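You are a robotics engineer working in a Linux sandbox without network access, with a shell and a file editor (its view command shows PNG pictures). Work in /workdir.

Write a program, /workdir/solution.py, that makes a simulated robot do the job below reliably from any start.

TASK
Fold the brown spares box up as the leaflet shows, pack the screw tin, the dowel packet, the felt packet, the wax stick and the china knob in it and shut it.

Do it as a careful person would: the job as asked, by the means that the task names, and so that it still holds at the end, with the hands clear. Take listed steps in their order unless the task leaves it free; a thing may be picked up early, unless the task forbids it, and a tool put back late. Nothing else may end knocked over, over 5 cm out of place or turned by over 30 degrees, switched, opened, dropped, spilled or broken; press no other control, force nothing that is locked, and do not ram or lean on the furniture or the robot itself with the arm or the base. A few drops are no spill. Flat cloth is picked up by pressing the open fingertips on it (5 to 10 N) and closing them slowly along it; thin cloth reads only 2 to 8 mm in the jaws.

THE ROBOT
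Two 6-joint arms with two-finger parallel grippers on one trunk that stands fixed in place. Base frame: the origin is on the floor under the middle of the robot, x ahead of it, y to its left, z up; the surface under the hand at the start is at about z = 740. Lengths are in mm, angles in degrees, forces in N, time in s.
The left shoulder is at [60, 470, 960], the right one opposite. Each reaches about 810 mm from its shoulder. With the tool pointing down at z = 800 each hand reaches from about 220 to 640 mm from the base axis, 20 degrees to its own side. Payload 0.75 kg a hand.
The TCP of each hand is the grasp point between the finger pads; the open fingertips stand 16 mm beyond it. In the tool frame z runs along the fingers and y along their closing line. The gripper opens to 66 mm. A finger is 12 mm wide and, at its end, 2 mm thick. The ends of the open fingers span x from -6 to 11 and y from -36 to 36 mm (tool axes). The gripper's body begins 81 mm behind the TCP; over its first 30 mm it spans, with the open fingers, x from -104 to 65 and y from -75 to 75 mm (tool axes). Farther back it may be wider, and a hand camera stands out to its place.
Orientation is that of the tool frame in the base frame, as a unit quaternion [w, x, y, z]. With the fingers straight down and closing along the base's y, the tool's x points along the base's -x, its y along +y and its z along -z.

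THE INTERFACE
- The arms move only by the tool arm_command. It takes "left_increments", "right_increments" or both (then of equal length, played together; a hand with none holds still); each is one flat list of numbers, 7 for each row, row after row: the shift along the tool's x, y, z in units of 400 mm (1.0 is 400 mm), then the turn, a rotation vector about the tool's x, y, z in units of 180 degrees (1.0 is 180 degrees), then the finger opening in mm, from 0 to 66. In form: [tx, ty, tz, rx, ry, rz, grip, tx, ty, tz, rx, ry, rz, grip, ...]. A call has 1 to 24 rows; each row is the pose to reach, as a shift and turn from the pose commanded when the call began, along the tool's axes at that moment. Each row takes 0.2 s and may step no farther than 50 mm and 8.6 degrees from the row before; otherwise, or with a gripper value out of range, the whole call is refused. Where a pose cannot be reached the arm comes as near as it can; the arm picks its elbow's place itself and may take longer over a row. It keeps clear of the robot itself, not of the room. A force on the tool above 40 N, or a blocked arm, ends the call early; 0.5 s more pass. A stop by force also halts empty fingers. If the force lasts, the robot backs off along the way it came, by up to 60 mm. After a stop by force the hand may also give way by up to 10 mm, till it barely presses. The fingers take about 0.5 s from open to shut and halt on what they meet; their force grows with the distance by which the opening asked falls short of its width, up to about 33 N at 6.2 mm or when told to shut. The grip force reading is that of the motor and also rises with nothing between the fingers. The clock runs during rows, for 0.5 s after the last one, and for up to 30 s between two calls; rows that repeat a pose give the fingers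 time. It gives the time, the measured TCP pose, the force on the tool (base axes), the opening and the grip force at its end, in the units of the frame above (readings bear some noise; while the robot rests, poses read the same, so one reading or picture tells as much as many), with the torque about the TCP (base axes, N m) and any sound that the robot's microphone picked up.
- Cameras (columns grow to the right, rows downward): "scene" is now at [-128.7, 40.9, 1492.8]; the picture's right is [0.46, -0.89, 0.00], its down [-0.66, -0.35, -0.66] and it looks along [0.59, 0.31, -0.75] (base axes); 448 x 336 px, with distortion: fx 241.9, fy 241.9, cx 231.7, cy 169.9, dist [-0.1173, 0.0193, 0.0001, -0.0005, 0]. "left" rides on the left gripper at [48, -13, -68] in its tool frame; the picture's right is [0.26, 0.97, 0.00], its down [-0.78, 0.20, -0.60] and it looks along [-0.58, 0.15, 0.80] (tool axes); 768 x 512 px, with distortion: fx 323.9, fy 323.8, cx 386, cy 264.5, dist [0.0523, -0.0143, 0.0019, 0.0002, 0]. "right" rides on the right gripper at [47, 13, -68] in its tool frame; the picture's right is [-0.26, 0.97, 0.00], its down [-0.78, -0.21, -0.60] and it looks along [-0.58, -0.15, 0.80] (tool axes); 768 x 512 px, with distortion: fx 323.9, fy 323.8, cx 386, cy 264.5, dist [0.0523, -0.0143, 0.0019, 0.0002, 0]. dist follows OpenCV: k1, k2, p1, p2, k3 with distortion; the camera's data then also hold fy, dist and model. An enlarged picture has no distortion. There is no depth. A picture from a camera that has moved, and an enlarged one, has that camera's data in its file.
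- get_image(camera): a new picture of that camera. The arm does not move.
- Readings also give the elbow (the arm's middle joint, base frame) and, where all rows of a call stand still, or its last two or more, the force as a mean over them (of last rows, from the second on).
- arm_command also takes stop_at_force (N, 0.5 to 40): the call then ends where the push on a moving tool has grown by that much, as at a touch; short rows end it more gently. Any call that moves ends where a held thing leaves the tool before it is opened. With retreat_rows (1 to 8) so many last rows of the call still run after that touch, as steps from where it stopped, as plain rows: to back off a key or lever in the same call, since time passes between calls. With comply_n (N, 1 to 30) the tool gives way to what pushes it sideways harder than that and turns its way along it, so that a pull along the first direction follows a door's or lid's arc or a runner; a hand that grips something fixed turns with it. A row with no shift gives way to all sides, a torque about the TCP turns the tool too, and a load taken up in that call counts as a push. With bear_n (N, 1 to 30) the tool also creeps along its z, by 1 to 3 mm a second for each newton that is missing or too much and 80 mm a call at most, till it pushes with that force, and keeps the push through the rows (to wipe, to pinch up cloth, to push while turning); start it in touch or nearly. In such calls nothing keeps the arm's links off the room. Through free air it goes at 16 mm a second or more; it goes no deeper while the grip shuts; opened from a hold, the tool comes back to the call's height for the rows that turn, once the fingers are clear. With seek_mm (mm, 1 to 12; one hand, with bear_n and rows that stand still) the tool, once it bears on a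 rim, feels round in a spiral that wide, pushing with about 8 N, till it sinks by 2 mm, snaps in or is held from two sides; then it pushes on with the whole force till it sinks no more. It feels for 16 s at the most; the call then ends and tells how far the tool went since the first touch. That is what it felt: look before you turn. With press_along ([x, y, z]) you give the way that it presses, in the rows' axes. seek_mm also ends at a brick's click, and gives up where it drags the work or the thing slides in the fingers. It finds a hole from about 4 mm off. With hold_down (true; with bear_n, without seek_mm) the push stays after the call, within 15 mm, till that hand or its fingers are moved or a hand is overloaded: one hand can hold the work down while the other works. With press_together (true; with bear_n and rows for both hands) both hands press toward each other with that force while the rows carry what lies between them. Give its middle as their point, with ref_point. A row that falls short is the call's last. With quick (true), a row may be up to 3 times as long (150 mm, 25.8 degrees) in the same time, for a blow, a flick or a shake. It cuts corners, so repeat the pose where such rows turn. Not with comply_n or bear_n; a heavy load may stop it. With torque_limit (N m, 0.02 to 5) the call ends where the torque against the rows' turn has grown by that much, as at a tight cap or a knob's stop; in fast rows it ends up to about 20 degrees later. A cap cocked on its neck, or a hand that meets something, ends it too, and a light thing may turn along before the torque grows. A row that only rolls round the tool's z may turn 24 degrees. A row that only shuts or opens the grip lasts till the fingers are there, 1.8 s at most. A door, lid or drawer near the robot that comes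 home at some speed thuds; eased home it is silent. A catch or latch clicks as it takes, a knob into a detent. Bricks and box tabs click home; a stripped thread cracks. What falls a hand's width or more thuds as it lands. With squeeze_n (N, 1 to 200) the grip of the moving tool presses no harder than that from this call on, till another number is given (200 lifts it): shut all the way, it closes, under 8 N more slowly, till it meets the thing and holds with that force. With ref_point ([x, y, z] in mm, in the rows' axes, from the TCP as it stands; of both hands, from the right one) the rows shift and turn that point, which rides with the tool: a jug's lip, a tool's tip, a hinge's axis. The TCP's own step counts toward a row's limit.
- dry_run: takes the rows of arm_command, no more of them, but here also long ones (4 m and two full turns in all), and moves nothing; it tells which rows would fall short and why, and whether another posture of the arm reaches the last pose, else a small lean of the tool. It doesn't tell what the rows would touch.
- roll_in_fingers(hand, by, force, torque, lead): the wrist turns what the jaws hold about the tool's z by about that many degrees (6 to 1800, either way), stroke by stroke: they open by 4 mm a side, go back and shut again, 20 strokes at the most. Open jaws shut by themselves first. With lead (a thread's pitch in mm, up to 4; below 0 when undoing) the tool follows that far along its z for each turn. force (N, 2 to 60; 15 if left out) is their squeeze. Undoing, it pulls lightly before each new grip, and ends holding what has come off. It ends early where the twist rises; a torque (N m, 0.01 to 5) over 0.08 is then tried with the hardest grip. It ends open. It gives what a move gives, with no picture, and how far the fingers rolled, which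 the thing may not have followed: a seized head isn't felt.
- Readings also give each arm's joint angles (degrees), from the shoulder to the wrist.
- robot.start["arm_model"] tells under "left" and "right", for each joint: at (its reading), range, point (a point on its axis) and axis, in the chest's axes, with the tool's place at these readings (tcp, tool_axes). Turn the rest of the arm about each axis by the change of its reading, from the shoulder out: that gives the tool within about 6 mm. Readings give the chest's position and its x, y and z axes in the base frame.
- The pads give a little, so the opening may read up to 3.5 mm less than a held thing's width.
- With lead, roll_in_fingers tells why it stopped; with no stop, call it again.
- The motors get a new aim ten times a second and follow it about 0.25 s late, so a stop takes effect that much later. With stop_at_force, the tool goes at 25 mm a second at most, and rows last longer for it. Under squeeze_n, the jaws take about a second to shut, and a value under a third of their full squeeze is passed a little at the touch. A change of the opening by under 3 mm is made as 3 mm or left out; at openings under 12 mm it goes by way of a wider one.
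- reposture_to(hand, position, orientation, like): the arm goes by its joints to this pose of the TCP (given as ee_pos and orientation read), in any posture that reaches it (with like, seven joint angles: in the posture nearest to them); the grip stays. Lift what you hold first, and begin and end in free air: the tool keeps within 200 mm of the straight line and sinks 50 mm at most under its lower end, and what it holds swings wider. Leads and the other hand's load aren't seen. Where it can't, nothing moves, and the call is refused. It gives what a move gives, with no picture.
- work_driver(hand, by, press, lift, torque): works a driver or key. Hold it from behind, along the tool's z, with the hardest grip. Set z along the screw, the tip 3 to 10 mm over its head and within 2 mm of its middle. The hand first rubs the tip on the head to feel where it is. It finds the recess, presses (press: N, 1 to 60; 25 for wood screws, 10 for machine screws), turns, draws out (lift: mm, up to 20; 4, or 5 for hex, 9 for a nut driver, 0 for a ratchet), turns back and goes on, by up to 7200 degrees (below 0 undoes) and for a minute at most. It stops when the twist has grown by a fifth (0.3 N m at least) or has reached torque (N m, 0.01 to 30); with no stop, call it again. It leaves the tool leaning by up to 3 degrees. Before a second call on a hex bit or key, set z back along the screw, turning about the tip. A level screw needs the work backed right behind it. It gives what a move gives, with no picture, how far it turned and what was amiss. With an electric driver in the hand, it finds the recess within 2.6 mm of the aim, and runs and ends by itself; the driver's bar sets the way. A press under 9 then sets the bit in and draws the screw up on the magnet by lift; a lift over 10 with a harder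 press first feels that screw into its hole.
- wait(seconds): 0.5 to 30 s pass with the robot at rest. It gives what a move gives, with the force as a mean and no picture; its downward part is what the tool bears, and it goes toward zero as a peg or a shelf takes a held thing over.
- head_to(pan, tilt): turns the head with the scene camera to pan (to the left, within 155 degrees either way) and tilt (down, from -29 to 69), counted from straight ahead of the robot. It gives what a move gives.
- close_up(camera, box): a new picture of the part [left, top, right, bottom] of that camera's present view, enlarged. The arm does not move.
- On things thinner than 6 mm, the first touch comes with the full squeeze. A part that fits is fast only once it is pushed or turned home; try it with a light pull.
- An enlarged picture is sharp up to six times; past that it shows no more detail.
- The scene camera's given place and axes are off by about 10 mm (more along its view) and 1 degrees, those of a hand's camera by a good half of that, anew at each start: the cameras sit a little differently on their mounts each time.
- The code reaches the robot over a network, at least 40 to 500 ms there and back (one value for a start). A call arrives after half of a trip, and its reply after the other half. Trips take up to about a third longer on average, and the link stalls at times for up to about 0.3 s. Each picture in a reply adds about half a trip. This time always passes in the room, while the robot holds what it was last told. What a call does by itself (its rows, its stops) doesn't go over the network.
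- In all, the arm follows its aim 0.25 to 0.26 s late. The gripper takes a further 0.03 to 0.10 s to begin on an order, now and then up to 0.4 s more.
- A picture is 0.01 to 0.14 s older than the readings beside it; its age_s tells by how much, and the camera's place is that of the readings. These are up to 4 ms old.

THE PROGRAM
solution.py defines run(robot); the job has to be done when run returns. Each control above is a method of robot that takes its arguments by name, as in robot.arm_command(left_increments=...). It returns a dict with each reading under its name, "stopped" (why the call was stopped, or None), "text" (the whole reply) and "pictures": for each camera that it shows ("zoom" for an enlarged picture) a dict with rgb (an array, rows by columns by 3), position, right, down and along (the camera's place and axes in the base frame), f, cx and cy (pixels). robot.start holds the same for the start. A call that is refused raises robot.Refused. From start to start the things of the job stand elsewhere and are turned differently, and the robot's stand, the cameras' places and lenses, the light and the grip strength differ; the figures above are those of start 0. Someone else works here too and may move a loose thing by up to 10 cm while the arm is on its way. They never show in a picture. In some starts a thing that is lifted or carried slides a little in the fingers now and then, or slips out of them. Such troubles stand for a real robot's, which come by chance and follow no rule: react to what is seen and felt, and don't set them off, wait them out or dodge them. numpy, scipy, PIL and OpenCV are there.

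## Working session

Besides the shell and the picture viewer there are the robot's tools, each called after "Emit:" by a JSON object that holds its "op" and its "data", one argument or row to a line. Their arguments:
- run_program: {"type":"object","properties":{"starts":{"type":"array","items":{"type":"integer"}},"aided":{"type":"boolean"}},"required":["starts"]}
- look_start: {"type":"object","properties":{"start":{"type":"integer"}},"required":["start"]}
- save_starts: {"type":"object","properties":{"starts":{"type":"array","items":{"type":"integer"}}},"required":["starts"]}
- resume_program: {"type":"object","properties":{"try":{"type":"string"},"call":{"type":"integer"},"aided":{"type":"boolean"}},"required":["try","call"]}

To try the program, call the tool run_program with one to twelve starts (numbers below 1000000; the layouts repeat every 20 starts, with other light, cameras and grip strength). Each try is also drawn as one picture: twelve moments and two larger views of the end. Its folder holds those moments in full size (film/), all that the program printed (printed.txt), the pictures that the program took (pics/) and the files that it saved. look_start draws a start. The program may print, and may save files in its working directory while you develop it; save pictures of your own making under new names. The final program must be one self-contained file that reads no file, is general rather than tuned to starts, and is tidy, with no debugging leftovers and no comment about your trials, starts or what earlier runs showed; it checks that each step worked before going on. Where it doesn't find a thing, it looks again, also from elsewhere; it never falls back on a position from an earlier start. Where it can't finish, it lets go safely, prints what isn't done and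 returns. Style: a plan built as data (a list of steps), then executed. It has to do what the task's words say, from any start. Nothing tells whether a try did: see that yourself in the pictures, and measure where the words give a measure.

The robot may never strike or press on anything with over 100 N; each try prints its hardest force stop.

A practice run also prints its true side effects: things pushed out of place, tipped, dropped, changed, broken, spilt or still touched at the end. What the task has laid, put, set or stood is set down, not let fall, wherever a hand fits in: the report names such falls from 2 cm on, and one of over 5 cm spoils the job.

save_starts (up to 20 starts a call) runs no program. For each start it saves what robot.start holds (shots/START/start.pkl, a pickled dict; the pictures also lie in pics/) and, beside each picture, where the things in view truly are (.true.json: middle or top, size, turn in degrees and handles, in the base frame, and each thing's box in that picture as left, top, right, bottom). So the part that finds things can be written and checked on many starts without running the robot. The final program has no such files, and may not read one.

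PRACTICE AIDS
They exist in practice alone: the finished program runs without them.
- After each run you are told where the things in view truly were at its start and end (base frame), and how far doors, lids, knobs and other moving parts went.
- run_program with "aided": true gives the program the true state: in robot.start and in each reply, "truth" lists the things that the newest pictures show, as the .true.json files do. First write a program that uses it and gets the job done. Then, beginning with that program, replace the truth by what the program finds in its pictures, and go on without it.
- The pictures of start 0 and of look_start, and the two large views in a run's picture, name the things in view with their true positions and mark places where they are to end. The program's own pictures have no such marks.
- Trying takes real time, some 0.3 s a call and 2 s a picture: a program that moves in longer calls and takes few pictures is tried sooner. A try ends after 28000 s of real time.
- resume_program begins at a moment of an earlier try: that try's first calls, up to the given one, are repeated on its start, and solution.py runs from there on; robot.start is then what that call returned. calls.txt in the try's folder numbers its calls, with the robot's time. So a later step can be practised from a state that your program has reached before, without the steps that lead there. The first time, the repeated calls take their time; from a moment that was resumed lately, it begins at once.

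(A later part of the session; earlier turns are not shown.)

View /workdir/runs/002_start0/pics/002_zoom.png

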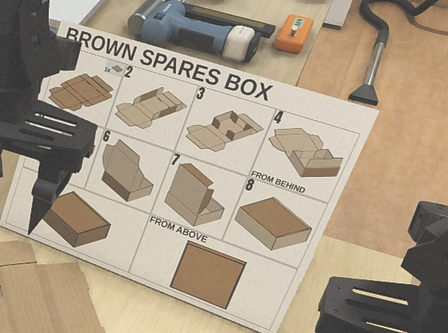

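View /workdir/runs/002_start0/pics/003_zoom.png

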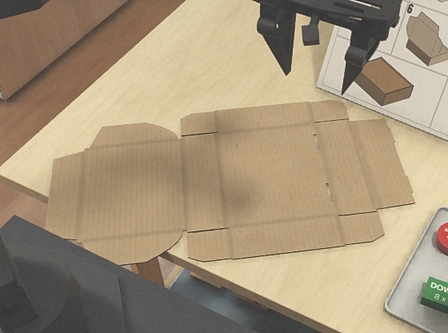

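View /workdir/runs/002_start0/pics/005_zoom.png

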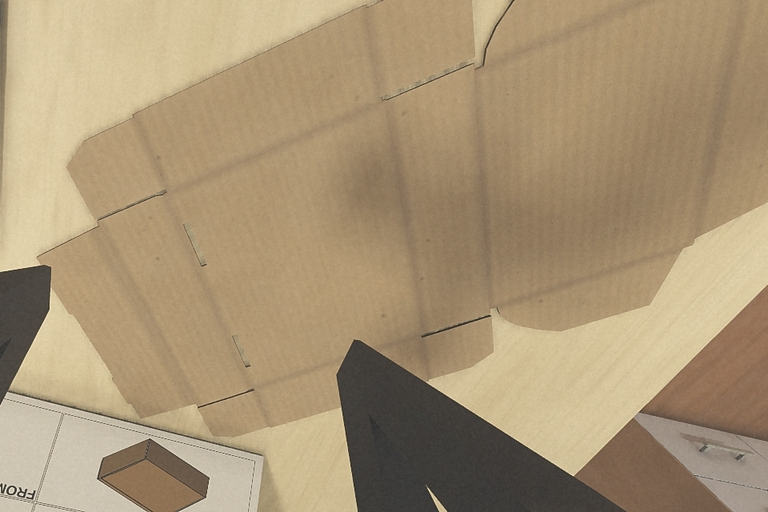

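View /workdir/runs/002_start0/film.png

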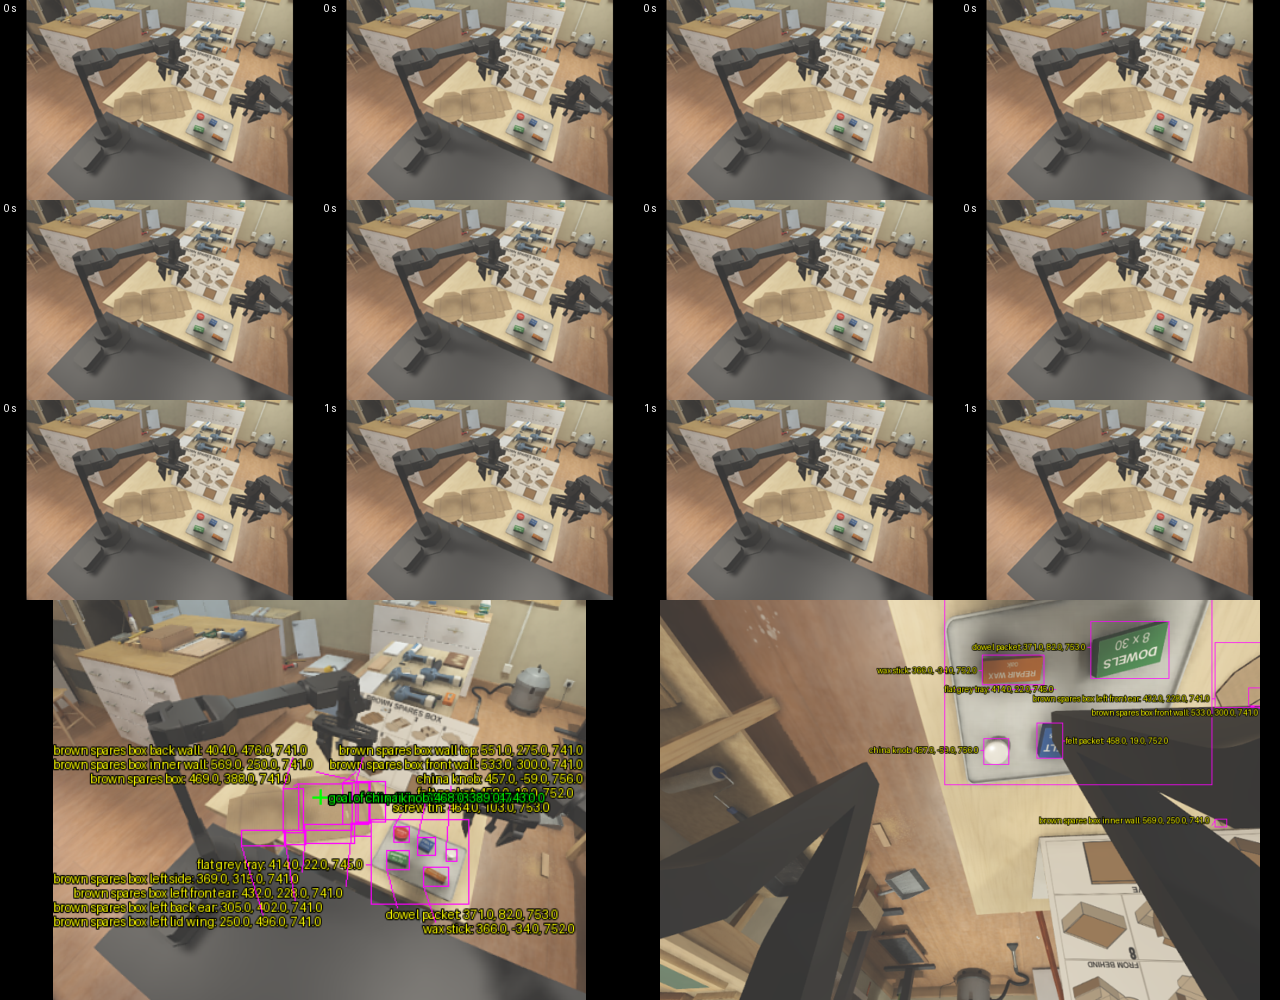

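```bash
cd /workdir; cat > solution.py <<'E'
import numpy as np
from scipy.spatial.transform import Rotation as Ro
def proj(p,P):
    d=np.array(P,float)-p['position']; x,y,z=d@p['right'],d@p['down'],d@p['along']
    x/=z;y/=z;k=p['dist'];r=x*x+y*y;s=1+k[0]*r+k[1]*r*r
    return np.array([p['f']*x*s+p['cx'],p['f']*y*s+p['cy']])
def run(robot):
    n=8
    L=[];R=[]
    for i in range(1,n+1):
        L+=[0,300*i/n/400,-50*i/n/400,0,0,0,66]
        R+=[0,-300*i/n/400,0,0,0,0,66]
    r=robot.arm_command(left_increments=L,right_increments=R)
    print(r['text']); print(r['pictures'].keys()); print(r.keys())
    r=robot.head_to(pan=15,tilt=38)
    print(r['text']); print(r['pictures'].keys())
    r=robot.get_image(camera='scene')
    p=r['pictures']['scene']
    for x in (180,230,280):
        for y in (115,155,195):
            r=robot.close_up(camera='scene',box=[x-37,y-28,x+37,y+28])
    for t in r['truth']: print(t)
E
```

```text
(no output)
```

Emit:
{"op": "run_program", "data": {
  "starts": [13],
  "aided": true
}}

```text
start 13: the program ran to its end; ended at 8 s after 12 calls; force stops 0; side effects: none; picture: runs/003_start13/film.png
truly, at the start (base frame, mm): brown spares box middle [463.0, 362.0, 741.0], turned 0.0 degrees; screw tin middle [513.0, -65.0, 753.0], turned 176.0 degrees; brown spares box inside top [463.0, 364.0, 743.0], turned 0.0 degrees; dowel packet middle [495.0, 29.0, 753.0], turned -178.0 degrees; felt packet middle [429.0, -57.0, 752.0], turned 168.0 degrees; wax stick middle [379.0, 37.0, 752.0], turned 171.0 degrees; china knob middle [351.0, -53.0, 756.0], turned 176.0 degrees; brown spares box left front ear middle [340.0, 253.0, 741.0], turned to -0.0 degrees (shut 90.0, open 0.0); brown spares box left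 side middle [339.0, 361.0, 741.0], turned to 0.0 degrees (shut 90.0, open 0.0); brown spares box front wall middle [464.0, 253.0, 741.0], turned to -0.0 degrees (shut 90.0, open 0.0); brown spares box left back ear middle [339.0, 469.0, 741.0], turned to 0.0 degrees (shut 90.0, open 0.0); brown spares box wall top middle [464.0, 222.0, 741.0], turned to -0.0 degrees (shut 90.0, open 0.0); brown spares box inner wall middle [465.0, 191.0, 741.0], turned to -0.0 degrees (shut 90.0, open 0.0); brown spares box back wall middle [463.0, 471.0, 741.0], turned to -0.0 degrees (shut 90.0, open 0.0); flat grey tray middle [434.0, -13.0, 745.0], turned 176.0 degrees; brown spares box right front ear middle [588.0, 255.0, 741.0], turned to -0.0 degrees (shut 90.0, open 0.0)
truly, at the end (base frame, mm): brown spares box middle [463.0, 362.0, 741.0], turned 0.0 degrees; screw tin middle [513.0, -65.0, 753.0], turned 176.0 degrees; brown spares box inside top [463.0, 364.0, 743.0], turned 0.0 degrees; dowel packet middle [495.0, 29.0, 753.0], turned -178.0 degrees; felt packet middle [429.0, -57.0, 752.0], turned 168.0 degrees; wax stick middle [379.0, 37.0, 752.0], turned 171.0 degrees; china knob middle [351.0, -53.0, 756.0], turned 176.0 degrees; brown spares box left lid wing middle [349.0, 578.0, 741.0], turned to 0.0 degrees (shut 90.0, open 0.0); brown spares box left back ear middle [339.0, 469.0, 741.0], turned to 0.0 degrees (shut 90.0, open 0.0); brown spares box lid middle [462.0, 575.0, 741.0], turned to 0.0 degrees (shut 90.0, open 0.0); brown spares box lid flap middle [461.0, 675.0, 741.0], turned to 0.0 degrees (shut 90.0, open 0.0); brown spares box back wall middle [463.0, 471.0, 741.0], turned to -0.0 degrees (shut 90.0, open 0.0); brown spares box left side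 middle [339.0, 361.0, 741.0], turned to 0.0 degrees (shut 90.0, open 0.0); brown spares box right lid wing middle [575.0, 579.0, 741.0], turned to 0.0 degrees (shut 90.0, open 0.0); brown spares box right back ear middle [587.0, 470.0, 741.0], turned to 0.0 degrees (shut 90.0, open 0.0)
truly, parts that move: brown spares box left front ear turns from 90 (shut) to 0 (open) degrees: -0 at the start, -0 to -0 on the way, -0 at the end; brown spares box left side turns from 90 (shut) to 0 (open) degrees: 0 at the start, 0 to 0 on the way, 0 at the end; brown spares box front wall turns from 90 (shut) to 0 (open) degrees: -0 at the start, -0 to -0 on the way, -0 at the end; brown spares box left back ear turns from 90 (shut) to 0 (open) degrees: 0 at the start, 0 to 0 on the way, 0 at the end; brown spares box wall top turns from 90 (shut) to 0 (open) degrees: -0 at the start, -0 to -0 on the way, -0 at the end; brown spares box inner wall turns from 90 (shut) to 0 (open) degrees: -0 at the start, -0 to -0 on the way, -0 at the end; brown spares box back wall turns from 90 (shut) to 0 (open) degrees: -0 at the start, -0 to -0 on the way, -0 at the end; brown spares box right front ear turns from 90 (shut) to 0 (open) degrees: -0 at the start, -0 to -0 on the way, -0 at the end
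z': [740.0, 743.0]}
{'name': 'screw tin', 'centre': [513.0, -65.0, 753.0], 'size': [49.0, 49.0, 19.0], 'yaw': 176.0, 'tilt': 0, 'foot_top_z': [744.0, 763.0]}
{'name': 'brown spares box inside', 'top': [463.0, 364.0, 743.0], 'size': [166.0, 126.0], 'yaw': 0.0}
{'name': 'dowel packet', 'centre': [495.0, 29.0, 753.0], 'size': [60.0, 34.0, 18.0], 'yaw': -178.0, 'tilt': 0, 'foot_top_z': [744.0, 762.0]}
{'name': 'felt packet', 'centre': [429.0, -57.0, 752.0], 'size': [40.0, 40.0, 17.0], 'yaw': 168.0, 'tilt': 0, 'foot_top_z': [744.0, 761.0]}
{'name': 'wax stick', 'centre': [379.0, 37.0, 752.0], 'size': [62.0, 22.0, 17.0], 'yaw': 171.0, 'tilt': 0, 'foot_top_z': [744.0, 761.0]}
{'name': 'china knob', 'centre': [351.0, -53.0, 756.0], 'size': [33.0, 33.0, 24.0], 'yaw': 176.0, 'tilt': 0, 'foot_top_z': [744.0, 768.0]}
{'name': 'brown spares box left lid wing', 'centre': [349.0, 578.0, 741.0], 'handles': [[331.0, 591.0, 741.0]], 'moves': 'turns', 'axis': [-0.01, 1.0, 0.0], 'pivot': [370.0, 575.0, 741.0], 'now': 0.0, 'shut_open': [90.0, 0.0]}
{'name': 'brown spares box left back ear', 'centre': [339.0, 469.0, 741.0], 'handles': [[349.0, 491.0, 741.0]], 'moves': 'turns', 'axis': [1.0, 0.01, 0.0], 'pivot': [338.0, 439.0, 741.0], 'now': 0.0, 'shut_open': [90.0, 0.0]}
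{'name': 'brown spares box lid', 'centre': [462.0, 575.0, 741.0], 'moves': 'turns', 'axis': [1.0, 0.01, 0.0], 'pivot': [462.0, 498.0, 741.0], 'now': 0.0, 'shut_open': [90.0, 0.0]}
{'name': 'brown spares box lid flap', 'centre': [461.0, 675.0, 741.0], 'handles': [[461.0, 690.0, 741.0]], 'moves': 'turns', 'axis': [1.0, 0.01, 0.0], 'pivot': [461.0, 651.0, 741.0], 'now': 0.0, 'shut_open': [90.0, 0.0]}
{'name': 'brown spares box back wall', 'centre': [463.0, 471.0, 741.0], 'moves': 'turns', 'axis': [1.0, 0.01, 0.0], 'pivot': [463.0, 443.0, 741.0], 'now': -0.0, 'shut_open': [90.0, 0.0]}
{'name': 'brown spares box left side', 'centre': [339.0, 361.0, 741.0], 'moves': 'turns', 'axis': [-0.01, 1.0, 0.0], 'pivot': [367.0, 361.0, 741.0], 'now': 0.0, 'shut_open': [90.0, 0.0]}
{'name': 'brown spares box right lid wing', 'centre': [575.0, 579.0, 741.0], 'handles': [[593.0, 593.0, 741.0]], 'moves': 'turns', 'axis': [0.01, -1.0, 0.0], 'pivot': [554.0, 576.0, 741.0], 'now': 0.0, 'shut_open': [90.0, 0.0]}
{'name': 'brown spares box right back ear', 'centre': [587.0, 470.0, 741.0], 'handles': [[582.0, 493.0, 741.0]], 'moves': 'turns', 'axis': [1.0, 0.01, 0.0], 'pivot': [588.0, 441.0, 741.0], 'now': 0.0, 'shut_open': [90.0, 0.0]}
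```

```bash
cd /workdir; head -50 runs/003_start13/printed.txt | cut -c1-400; ls runs/003_start13/pics; python3 -c "
from PIL import Image
import glob
f=sorted(glob.glob('runs/003_start13/pics/*zoom.png'))
W=Image.new('RGB',(448*3,336*3))
for i,n in enumerate(f): 
    im=Image.open(n); print(im.size); W.paste(im,((i//3)*448,(i%3)*336))
W.save('v/leaf.png')
"
```

```text
time_s: 2.3
left_ee_pos: [324.5, 601.2, 1080.9]
left_orientation: [-0.005, 0.002, 1.0, -0.003]
left_ft_force: [-2.8, -1.6, -2.0]
left_ft_torque: [-0.02, -0.05, 0.0]
left_grip_width: 66.0
left_finger_force: 0.1
left_joint angles: [-26.4, -11.6, 0.0, 98.8, 0.1, 93.5, -26.7]
left_elbow: [58.1, 469.0, 1266.1]
right_ee_pos: [286.4, -360.2, 1079.9]
right_orientation: [-0.003, -0.002, 1.0, 0.0]
right_ft_force: [2.0, 1.1, 1.5]
right_ft_torque: [0.05, -0.06, -0.01]
right_grip_width: 66.0
right_finger_force: 0.0
right_joint angles: [25.7, -19.9, 0.0, 106.6, 0.2, 93.8, 25.5]
right_elbow: [18.0, -490.1, 1262.1]
left joints allow a turn about the tool's z of: [140.0, -200.0]
right joints allow a turn about the tool's z of: [150.0, -200.0]
chest position: [-0.0, -0.0, 959.9]
chest axes: [[1.0, 0.0, 0.0], [0.0, 1.0, 0.0], [0.0, 0.0, 1.0]]
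head pan, tilt: [13.1, 47.0]
dict_keys([])
dict_keys(['stopped', 'text', 'time_s', 'left_ee_pos', 'left_orientation', 'left_ft_force', 'left_ft_torque', 'left_grip_width', 'left_finger_force', 'left_joint angles', 'left_elbow', 'right_ee_pos', 'right_orientation', 'right_ft_force', 'right_ft_torque', 'right_grip_width', 'right_finger_force', 'right_joint angles', 'right_elbow', "left joints allow a turn about the tool's z of", "right joint
time_s: 3.7
left_ee_pos: [324.6, 602.8, 1081.3]
left_orientation: [-0.004, 0.001, 1.0, -0.004]
left_ft_force: [-2.4, -2.3, -2.0]
left_ft_torque: [0.04, -0.09, 0.0]
left_grip_width: 66.0
left_finger_force: 0.1
left_joint angles: [-26.7, -11.4, 0.0, 98.5, 0.1, 93.6, -26.9]
left_elbow: [59.0, 470.1, 1266.1]
right_ee_pos: [286.1, -361.6, 1079.5]
right_orientation: [-0.004, -0.001, 1.0, 0.0]
right_ft_force: [2.4, 2.3, 1.6]
right_ft_torque: [-0.01, -0.07, 0.03]
right_grip_width: 66.0
right_finger_force: 0.0
right_joint angles: [25.4, -20.1, 0.0, 106.8, 0.2, 93.8, 25.3]
right_elbow: [18.0, -490.1, 1262.1]
chest position: [-0.0, -0.0, 959.9]
chest axes: [[1.0, 0.0, 0.0], [0.0, 1.0, 0.0], [0.0, 0.0, 1.0]]
head pan, tilt: [15.0, 38.0]
dict_keys([])
{'name': 'brown spares box', 'centre': [463.0, 362.0, 741.0], 'size': [193.0, 163.0, 3.0], 'yaw': 0.0, 'tilt': 0, 'foot_top_z': [740.0, 743.0]}
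{'name': 'screw tin', 'centre': [513.0, -65.0, 753.0], 'size': [49.0, 49.0, 19.0], 'yaw': 176.0, 'tilt': 0, 'foot_top_z': [744.0, 763.0]}
{'name': 'brown spares box inside', 'top': [463.0, 364.0, 743.0], 'size': [166.0, 126.0], 'yaw': 0.0}
{'name': 'dowel packet', 'centre': [495.0, 29.0, 753.0], 'size': [60.0, 34.0, 18.0], 'yaw': -178.0, 'tilt': 0, 'foot_top_z': [744.0, 762.0]}
{'name': 'felt packet', 'centre': [429.0, -57.0, 752.0], 'size': [40.0, 40.0, 17.0], 'yaw': 168.0, 'tilt': 0, 'foot_top_z': [744.0, 761.0]}
000_left.json
000_left.png
000_right.json
000_right.png
000_scene.json
000_scene.png
003_scene.json
003_scene.png
004_zoom.json
004_zoom.png
005_zoom.json
005_zoom.png
006_zoom.json
006_zoom.png
007_zoom.json
007_zoom.png
008_zoom.json
008_zoom.png
009_zoom.json
009_zoom.png
010_zoom.json
010_zoom.png
011_zoom.json
011_zoom.png
012_zoom.json
012_zoom.png
(448, 333)
(448, 333)
(448, 333)
(448, 333)
(448, 333)
(448, 333)
(448, 333)
(448, 333)
(448, 333)
```

View /workdir/v/leaf.png

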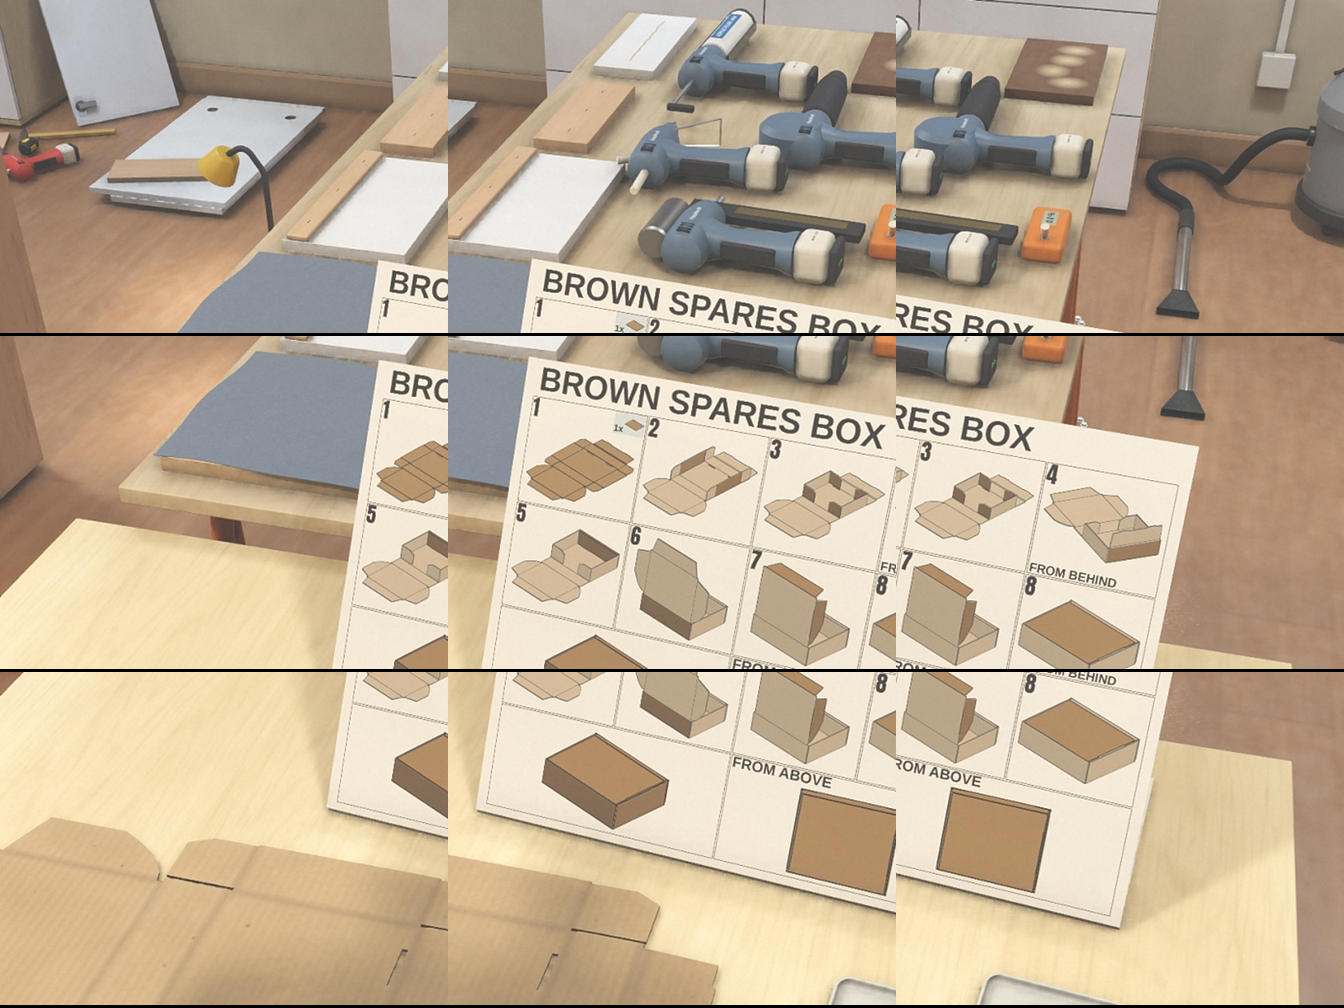

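```bash
mkdir -p /workdir/dev; cd /workdir; cat > dev/base.py <<'E'
import math
import numpy as np
import cv2
from scipy.spatial.transform import Rotation, Slerp
from scipy.optimize import least_squares

def unit(v):
    v = np.asarray(v, float)
    return v / np.linalg.norm(v)

def rot(axis, deg):
    return Rotation.from_rotvec(unit(axis) * math.radians(deg)).as_matrix()

X, Y, Z = np.eye(3)

def pose(R=np.eye(3), p=(0, 0, 0)):
    T = np.eye(4); T[:3, :3] = R; T[:3, 3] = p
    return T

def inv(T):
    return pose(T[:3, :3].T, -T[:3, :3].T @ T[:3, 3])

def apply(T, P):
    return np.asarray(P, float) @ T[:3, :3].T + T[:3, 3]

def rotvec(R):
    return np.degrees(Rotation.from_matrix(R).as_rotvec())

def from_rotvec(v):
    return Rotation.from_rotvec(np.radians(v)).as_matrix()

def frame(z, y):
    z = unit(z); y = unit(np.asarray(y, float) - z * (z @ y))
    return np.column_stack([np.cross(y, z), y, z])

def quat_matrix(q):
    return Rotation.from_quat([q[1], q[2], q[3], q[0]]).as_matrix()

def matrix_quat(R):
    q = Rotation.from_matrix(R).as_quat()
    return [float(q[3]), float(q[0]), float(q[1]), float(q[2])]

def blend(A, B, s):
    return pose(A[:3, :3] @ from_rotvec(s * rotvec(A[:3, :3].T @ B[:3, :3])), A[:3, 3] + s * (B[:3, 3] - A[:3, 3]))

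def gap(A, B):
    return np.linalg.norm(A[:3, 3] - B[:3, 3]), np.linalg.norm(rotvec(A[:3, :3].T @ B[:3, :3]))

class Hand:
    def __init__(s, robot, name):
        s.robot, s.name = robot, name
        s.take(robot.start)
        s.cmd = s.read.copy(); s.grip = s.width
    def take(s, r):
        s.r = r
        s.read = pose(quat_matrix(r[s.name + '_orientation']), r[s.name + '_ee_pos'])
        s.width = r[s.name + '_grip_width']; s.force = np.array(r[s.name + '_ft_force'])
        s.q = np.array(r[s.name + '_joint angles'])
    def repost(s, T, like=None):
        kw = {} if like is None else dict(like=[float(a) for a in like])
        r = s.robot.reposture_to(hand=s.name, position=[float(a) for a in T[:3, 3]], orientation=matrix_quat(T[:3, :3]), **kw)
        s.cmd = T.copy(); s.take(r); return r
    def path(s, way, mm=45, deg=8, hold=0, **kw):
        rows = []; A = s.cmd; g0 = s.grip
        for w in way:
            B, g = w if isinstance(w, tuple) else (w, g0)
            d, a = gap(A, B); n = max(1, math.ceil(d / mm - 1e-6), math.ceil(a / deg - 1e-6))
            rows += [(blend(A, B, (i + 1) / n), g0 + (g - g0) * (i + 1) / n) for i in range(n)]
            A, g0 = B, g
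        rows += [rows[-1]] * hold
        for i in range(0, len(rows), 24):
            part = rows[i:i + 24]; I = inv(s.cmd); flat = []
            for B, g in part:
                D = I @ B
                flat += [*(D[:3, 3] / 400), *(rotvec(D[:3, :3]) / 180), min(66, max(0, g))]
            r = s.robot.arm_command(**{s.name + '_increments': [float(a) for a in flat]}, **kw)
            s.take(r); s.cmd, s.grip = part[-1][0].copy(), part[-1][1]
            if r['stopped']:
                print('STOPPED', r['stopped']); s.cmd = s.read.copy(); break
        return r
    def go(s, T, grip=None, **kw):
        return s.path([(T, s.grip if grip is None else grip)], **kw)
E
cat > dev/e1.py <<'E'
def run(robot):
    L=Hand(robot,'left'); R=Hand(robot,'right')
    np.set_printoptions(precision=1,suppress=True)
    r=robot.dry_run(left_increments=[0,0,0.2,0,0,0,66, -1.2,0,0.2,0,0,0,66]); print(r['text'], r.keys())
    r=L.repost(pose(frame(-Z,Y),(380,200,1000))); print(r['text'])
    print('truth' in r, len(r.get('truth',[])))
    # right camera looks at the left gripper
    Rc=frame([0,1,-0.0],[1,0,0])
    r=R.repost(pose(frame([0,1,-0.6],[-1,0,0]),(380,-20,1000))); print(r['text'])
    for k,(yaw,g) in enumerate([(0,66),(90,66),(90,0),(-90,30),(45,66)]):
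        L.go(pose(frame(-Z,rot(Z,yaw)@Y),(380,200,1000)),g,hold=3)
        r=robot.get_image(camera='right'); print(yaw,g,L.read[:3,3],L.q,L.width)
        r=robot.get_image(camera='left')
E
cat > b.sh <<'E'
#!/bin/bash
cd /workdir; cat "${@/#/dev/}" > solution.py; python3 -m py_compile solution.py
E
chmod +x b.sh; ./b.sh base.py e1.py
```

```text
(no output)
```

Emit:
{"op": "run_program", "data": {
  "starts": [13],
  "aided": true
}}

```text
start 13: the program ran to its end; ended at 28 s after 19 calls; force stops 0; side effects: none; picture: runs/004_start13/film.png
truly, at the start (base frame, mm): brown spares box middle [463.0, 362.0, 741.0], turned 0.0 degrees; screw tin middle [513.0, -65.0, 753.0], turned 176.0 degrees; brown spares box inside top [463.0, 364.0, 743.0], turned 0.0 degrees; dowel packet middle [495.0, 29.0, 753.0], turned -178.0 degrees; felt packet middle [429.0, -57.0, 752.0], turned 168.0 degrees; wax stick middle [379.0, 37.0, 752.0], turned 171.0 degrees; china knob middle [351.0, -53.0, 756.0], turned 176.0 degrees; brown spares box left front ear middle [340.0, 253.0, 741.0], turned to -0.0 degrees (shut 90.0, open 0.0); brown spares box left side middle [339.0, 361.0, 741.0], turned to 0.0 degrees (shut 90.0, open 0.0); brown spares box front wall middle [464.0, 253.0, 741.0], turned to -0.0 degrees (shut 90.0, open 0.0); brown spares box left back ear middle [339.0, 469.0, 741.0], turned to 0.0 degrees (shut 90.0, open 0.0); brown spares box wall top middle [464.0, 222.0, 741.0], turned to -0.0 degrees (shut 90.0, open 0.0); brown spares box inner wall middle [465.0, 191.0, 741.0], turned to -0.0 degrees (shut 90.0, open 0.0); brown spares box back wall middle [463.0, 471.0, 741.0], turned to -0.0 degrees (shut 90.0, open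 0.0); flat grey tray middle [434.0, -13.0, 745.0], turned 176.0 degrees; brown spares box right front ear middle [588.0, 255.0, 741.0], turned to -0.0 degrees (shut 90.0, open 0.0)
truly, at the end (base frame, mm): brown spares box middle [463.0, 362.0, 741.0], turned 0.0 degrees; screw tin middle [513.0, -65.0, 753.0], turned 176.0 degrees; brown spares box inside top [463.0, 364.0, 743.0], turned 0.0 degrees; dowel packet middle [495.0, 29.0, 753.0], turned -178.0 degrees; felt packet middle [429.0, -57.0, 752.0], turned 168.0 degrees; wax stick middle [379.0, 37.0, 752.0], turned 171.0 degrees; china knob middle [351.0, -53.0, 756.0], turned 176.0 degrees; flat grey tray middle [434.0, -13.0, 745.0], turned 176.0 degrees; brown spares box left front ear middle [340.0, 253.0, 741.0], turned to -0.0 degrees (shut 90.0, open 0.0); brown spares box inner wall middle [465.0, 191.0, 741.0], turned to -0.0 degrees (shut 90.0, open 0.0); brown spares box wall top middle [464.0, 222.0, 741.0], turned to -0.0 degrees (shut 90.0, open 0.0); brown spares box front wall middle [464.0, 253.0, 741.0], turned to -0.0 degrees (shut 90.0, open 0.0); brown spares box left side middle [339.0, 361.0, 741.0], turned to 0.0 degrees (shut 90.0, open 0.0); brown spares box right front ear middle [588.0, 255.0, 741.0], turned to -0.0 degrees (shut 90.0, open 0.0); brown spares box right side middle [588.0, 363.0, 741.0], turned to 0.0 degrees (shut 90.0, open 0.0); brown spares box left back ear middle [339.0, 469.0, 741.0], turned to 0.0 degrees (shut 90.0, open 0.0)
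truly, parts that move: brown spares box left front ear turns from 90 (shut) to 0 (open) degrees: -0 at the start, -0 to -0 on the way, -0 at the end; brown spares box left side turns from 90 (shut) to 0 (open) degrees: 0 at the start, 0 to 0 on the way, 0 at the end; brown spares box front wall turns from 90 (shut) to 0 (open) degrees: -0 at the start, -0 to -0 on the way, -0 at the end; brown spares box left back ear turns from 90 (shut) to 0 (open) degrees: 0 at the start, 0 to 0 on the way, 0 at the end; brown spares box wall top turns from 90 (shut) to 0 (open) degrees: -0 at the start, -0 to -0 on the way, -0 at the end; brown spares box inner wall turns from 90 (shut) to 0 (open) degrees: -0 at the start, -0 to -0 on the way, -0 at the end; brown spares box back wall turns from 90 (shut) to 0 (open) degrees: -0 at the start, -0 to -0 on the way, -0 at the end; brown spares box right front ear turns from 90 (shut) to 0 (open) degrees: -0 at the start, -0 to -0 on the way, -0 at the end
left hand would fall short: row 2 (row 2: the arm is stretched; short by 197.0 mm and 0.0 degrees; no clear posture reaches the last pose from here) dict_keys(['stopped', 'text', 'left hand would fall short', 'truth', 'pictures'])
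time_s: 1.6
left_ee_pos: [376.7, 204.9, 994.6]
left_orientation: [-0.009, 0.001, 1.0, 0.006]
left_ft_force: [-3.1, 1.9, -0.8]
left_ft_torque: [0.03, 0.11, -0.02]
left_grip_width: 66.0
left_finger_force: 0.1
left_joint angles: [39.9, 12.0, 0.0, 87.0, 0.1, 82.2, 39.7]
left_elbow: [153.1, 393.0, 1241.1]
right_ee_pos: [283.5, -62.2, 1077.6]
right_orientation: [-0.004, -0.001, 1.0, -0.006]
right_ft_force: [0.9, 1.8, 1.4]
right_ft_torque: [0.01, 0.02, -0.01]
right_grip_width: 66.0
right_finger_force: 0.0
right_joint angles: [61.3, 23.7, 0.0, 53.4, 0.1, 103.7, 61.1]
right_elbow: [144.0, -316.0, 1211.0]
chest position: [-0.0, -0.0, 959.9]
chest axes: [[1.0, 0.0, 0.0], [0.0, 1.0, 0.0], [0.0, 0.0, 1.0]]
head pan, tilt: [13.1, 47.0]
True 16
time_s: 4.6
left_ee_pos: [377.8, 203.1, 994.9]
left_orientation: [-0.007, 0.001, 1.0, 0.005]
left_ft_force: [-2.2, 1.3, 0.1]
left_ft_torque: [0.02, 0.04, -0.05]
left_grip_width: 66.0
left_finger_force: 0.0
left_joint angles: [40.0, 12.3, 0.0, 86.5, 0.1, 82.2, 39.8]
left_elbow: [152.8, 392.0, 1240.0]
right_ee_pos: [379.3, -18.6, 977.7]
right_orientation: [0.329, -0.618, 0.623, 0.348]
right_ft_force: [2.6, 2.8, -0.2]
right_ft_torque: [-0.01, 0.06, 0.08]
right_grip_width: 66.0
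right_finger_force: 0.1
right_joint angles: [41.3, 20.6, 0.0, 95.9, 69.3, 43.6, -93.5]
right_elbow: [181.0, -363.8, 1220.0]
chest position: [-0.0, -0.0, 959.9]
chest axes: [[1.0, 0.0, 0.0], [0.0, 1.0, 0.0], [0.0, 0.0, 1.0]]
head pan, tilt: [13.1, 47.0]
0 66 [378.  202.8 995.1] [40.  12.3  0.  86.5  0.1 82.2 39.8] 66.0
90 66 [377.7 201.  994.5] [ 40.1  12.6   0.   86.2   0.2  82.3 129.5] 66.0
90 0 [378.4 201.  994.4] [ 40.1  12.6   0.   86.1   0.1  82.2 130.1] 0.0
-90 30 [379.2 201.3 994. ] [ 40.1  12.7   0.   86.1  -0.1  82.1 -49.6] 30.4
45 66 [378.5 201.  994.2] [40.1 12.7  0.  86.1  0.1 82.3 84.6] 63.4
```

```bash
cd /workdir; cat > mont.py <<'E'
import sys
from PIL import Image, ImageDraw
# usage: mont.py out cols width files...
out,cols,w=sys.argv[1],int(sys.argv[2]),int(sys.argv[3]); fs=sys.argv[4:]
ims=[Image.open(f).convert('RGB') for f in fs]
h=max(int(w*i.size[1]/i.size[0]) for i in ims); rows=(len(ims)+cols-1)//cols
W=Image.new('RGB',(w*cols,h*rows))
for k,(im,f) in enumerate(zip(ims,fs)):
    im=im.resize((w,int(w*im.size[1]/im.size[0])),Image.LANCZOS); ImageDraw.Draw(im).text((3,3),f.split('/')[-1],fill=(255,0,0))
    W.paste(im,((k%cols)*w,(k//cols)*h))
W.save(out)
E
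python3 mont.py v/m.png 2 768 runs/004_start13/pics/0{05,08,11,14}_right.png 2>/dev/null || ls runs/004_start13/pics
```

```text
000_left.json
000_left.png
000_right.json
000_right.png
000_scene.json
000_scene.png
006_right.json
006_right.png
007_left.json
007_left.png
009_right.json
009_right.png
010_left.json
010_left.png
013_right.json
013_right.png
014_left.json
014_left.png
018_right.json
018_right.png
019_left.json
019_left.png
022_right.json
022_right.png
023_left.json
023_left.png
```

View /workdir/v/m.png

```text
The path /workdir/v/m.png does not exist. Please provide a valid path.
```

```bash
cd /workdir; python3 mont.py v/m.png 2 768 runs/004_start13/pics/0{06,09,13,18}_right.png runs/004_start13/pics/0{07,14}_left.png; cat runs/004_start13/calls.txt
```

```text
1 0.2 s dry_run
2 1.6 s reposture_to
3 4.6 s reposture_to
4 6.2 s arm_command
5 6.5 s get_image
6 6.9 s get_image
7 10.8 s arm_command
8 11.1 s get_image
9 11.5 s get_image
10 13.7 s arm_command
11 13.9 s get_image
12 14.3 s get_image
13 20.1 s arm_command
14 21.3 s arm_command
15 21.6 s get_image
16 22.1 s get_image
17 27.0 s arm_command
18 27.3 s get_image
19 27.7 s get_image
```

View /workdir/v/m.png

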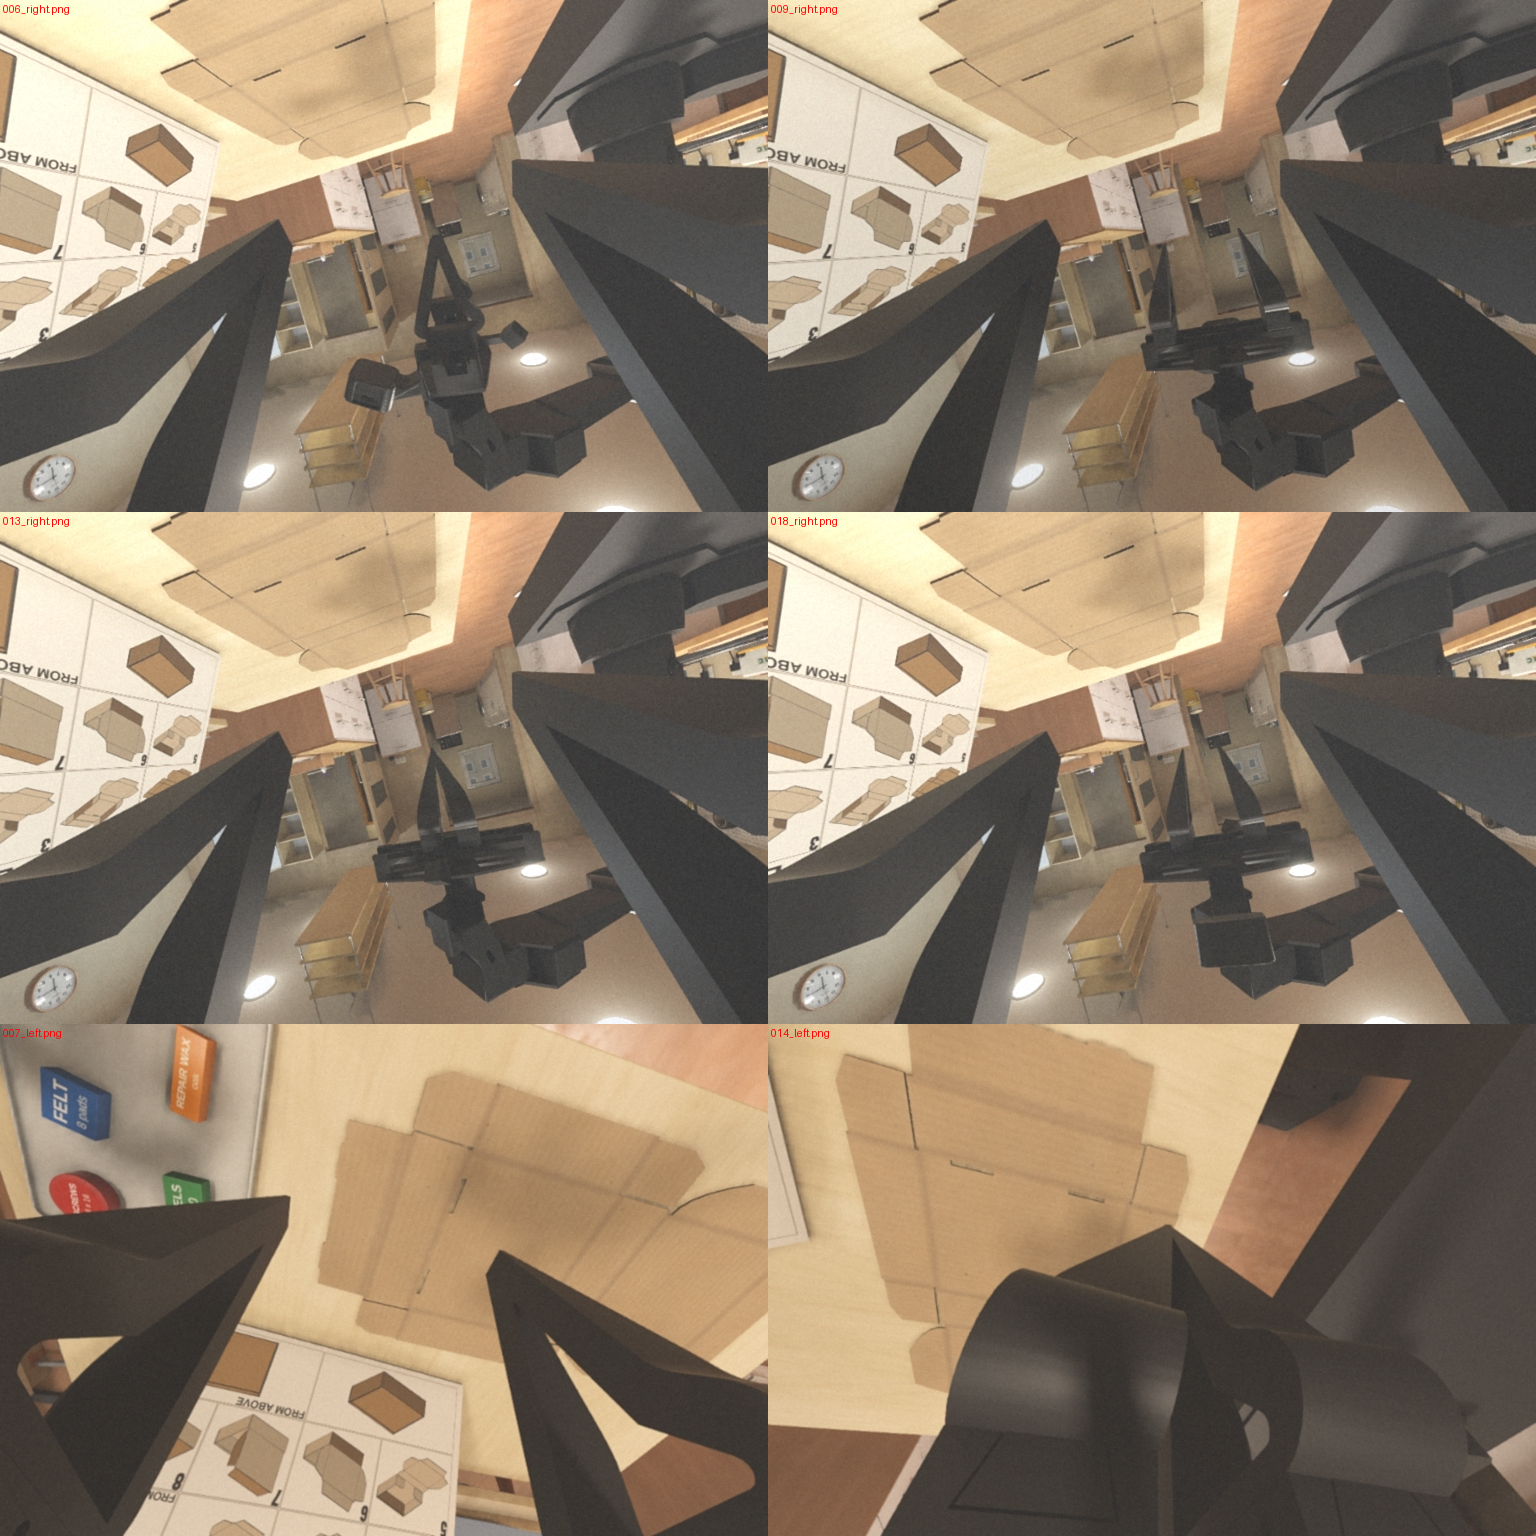

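```bash
cd /workdir; cat > dev/e1.py <<'E'
def run(robot):
    L=Hand(robot,'left'); R=Hand(robot,'right')
    np.set_printoptions(precision=1,suppress=True)
    r=L.repost(pose(frame(-Z,Y),(380,200,1000)))
    # right camera level with the left fingers, looking along +y
    cam=np.array([47,13,-68.]); al=np.array([-.58,-.15,.8]); rt=np.array([-.26,.97,0]); 
    C=frame(unit(al),np.cross(al,rt)); 
    W=frame(unit([0,1,-0.45]),Z)
    Rt=W@C.T
    r=R.repost(pose(Rt,np.array([380,-70,1050])-Rt@cam))
    for k,(yaw,g) in enumerate([(0,66),(90,66),(90,0)]):
        L.go(pose(frame(-Z,rot(Z,yaw)@Y),(380,200,1000)),g,hold=3)
        r=robot.get_image(camera='right'); p=r['pictures']['right']
        d=np.array([380,200,1040])-p['position']; u=p['cx']+p['f']*(d@p['right'])/(d@p['along']); v=p['cy']+p['f']*(d@p['down'])/(d@p['along'])
        r=robot.close_up(camera='right',box=[int(u-150),int(v-100),int(u+150),int(v+100)])
    R.repost(pose(frame(-Z,Y),(300,-300,1000)))
    for p in [(400,380,1000),(430,560,1000),(430,250,950)]:
        L.go(pose(rot(Y,35)@frame(-Z,Y),p),66,hold=3)
        r=robot.get_image(camera='left')
    robot.head_to(pan=15,tilt=38)
    L.go(pose(frame(-Z,Y),(330,600,1050)))
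    for b in ([245,150,295,188],[205,150,255,188],[205,185,265,230],[245,180,305,225]):
        robot.close_up(camera='scene',box=b)
E
./b.sh base.py e1.py
```

```text
(no output)
```

Emit:
{"op": "run_program", "data": {
  "starts": [13]
}}

```text
start 13: the program ran to its end; ended at 32 s after 24 calls; force stops 0; side effects: none; picture: runs/005_start13/film.png
truly, at the start (base frame, mm): brown spares box middle [463.0, 362.0, 741.0], turned 0.0 degrees; screw tin middle [513.0, -65.0, 753.0], turned 176.0 degrees; brown spares box inside top [463.0, 364.0, 743.0], turned 0.0 degrees; dowel packet middle [495.0, 29.0, 753.0], turned -178.0 degrees; felt packet middle [429.0, -57.0, 752.0], turned 168.0 degrees; wax stick middle [379.0, 37.0, 752.0], turned 171.0 degrees; china knob middle [351.0, -53.0, 756.0], turned 176.0 degrees; brown spares box left front ear middle [340.0, 253.0, 741.0], turned to -0.0 degrees (shut 90.0, open 0.0); brown spares box left side middle [339.0, 361.0, 741.0], turned to 0.0 degrees (shut 90.0, open 0.0); brown spares box front wall middle [464.0, 253.0, 741.0], turned to -0.0 degrees (shut 90.0, open 0.0); brown spares box left back ear middle [339.0, 469.0, 741.0], turned to 0.0 degrees (shut 90.0, open 0.0); brown spares box wall top middle [464.0, 222.0, 741.0], turned to -0.0 degrees (shut 90.0, open 0.0); brown spares box inner wall middle [465.0, 191.0, 741.0], turned to -0.0 degrees (shut 90.0, open 0.0); brown spares box back wall middle [463.0, 471.0, 741.0], turned to -0.0 degrees (shut 90.0, open 0.0); flat grey tray middle [434.0, -13.0, 745.0], turned 176.0 degrees; brown spares box right front ear middle [588.0, 255.0, 741.0], turned to -0.0 degrees (shut 90.0, open 0.0)
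truly, at the end (base frame, mm): brown spares box middle [463.0, 362.0, 741.0], turned 0.0 degrees; screw tin middle [513.0, -65.0, 753.0], turned 176.0 degrees; brown spares box inside top [463.0, 364.0, 743.0], turned 0.0 degrees; dowel packet middle [495.0, 29.0, 753.0], turned -178.0 degrees; felt packet middle [429.0, -57.0, 752.0], turned 168.0 degrees; wax stick middle [379.0, 37.0, 752.0], turned 171.0 degrees; china knob middle [351.0, -53.0, 756.0], turned 176.0 degrees; brown spares box left lid wing middle [349.0, 578.0, 741.0], turned to 0.0 degrees (shut 90.0, open 0.0); brown spares box left back ear middle [339.0, 469.0, 741.0], turned to 0.0 degrees (shut 90.0, open 0.0); brown spares box lid middle [462.0, 575.0, 741.0], turned to 0.0 degrees (shut 90.0, open 0.0); brown spares box lid flap middle [461.0, 675.0, 741.0], turned to 0.0 degrees (shut 90.0, open 0.0); brown spares box back wall middle [463.0, 471.0, 741.0], turned to -0.0 degrees (shut 90.0, open 0.0); brown spares box left side middle [339.0, 361.0, 741.0], turned to 0.0 degrees (shut 90.0, open 0.0); brown spares box right lid wing middle [575.0, 579.0, 741.0], turned to 0.0 degrees (shut 90.0, open 0.0); flat grey tray middle [434.0, -13.0, 745.0], turned 176.0 degrees; brown spares box right back ear middle [587.0, 470.0, 741.0], turned to 0.0 degrees (shut 90.0, open 0.0)
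truly, parts that move: brown spares box left front ear turns from 90 (shut) to 0 (open) degrees: -0 at the start, -0 to -0 on the way, -0 at the end; brown spares box left side turns from 90 (shut) to 0 (open) degrees: 0 at the start, 0 to 0 on the way, 0 at the end; brown spares box front wall turns from 90 (shut) to 0 (open) degrees: -0 at the start, -0 to -0 on the way, -0 at the end; brown spares box left back ear turns from 90 (shut) to 0 (open) degrees: 0 at the start, 0 to 0 on the way, 0 at the end; brown spares box wall top turns from 90 (shut) to 0 (open) degrees: -0 at the start, -0 to -0 on the way, -0 at the end; brown spares box inner wall turns from 90 (shut) to 0 (open) degrees: -0 at the start, -0 to -0 on the way, -0 at the end; brown spares box back wall turns from 90 (shut) to 0 (open) degrees: -0 at the start, -0 to -0 on the way, -0 at the end; brown spares box right front ear turns from 90 (shut) to 0 (open) degrees: -0 at the start, -0 to -0 on the way, -0 at the end
```

```bash
cd /workdir; ls runs/005_start13/pics/*.png | xargs -n1 basename | tr '\n' ' '; f=($(ls runs/005_start13/pics/*zoom.png)); python3 mont.py v/m.png 2 768 ${f[@]:0:3} $(ls runs/005_start13/pics/*left.png | tail -3); python3 mont.py v/m2.png 2 560 ${f[@]:3:4}
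```

```text
000_left.png 000_right.png 000_scene.png 005_right.png 006_zoom.png 008_right.png 009_zoom.png 012_right.png 013_zoom.png 017_left.png 020_left.png 022_left.png 026_zoom.png 027_zoom.png 028_zoom.png 029_zoom.png 
```

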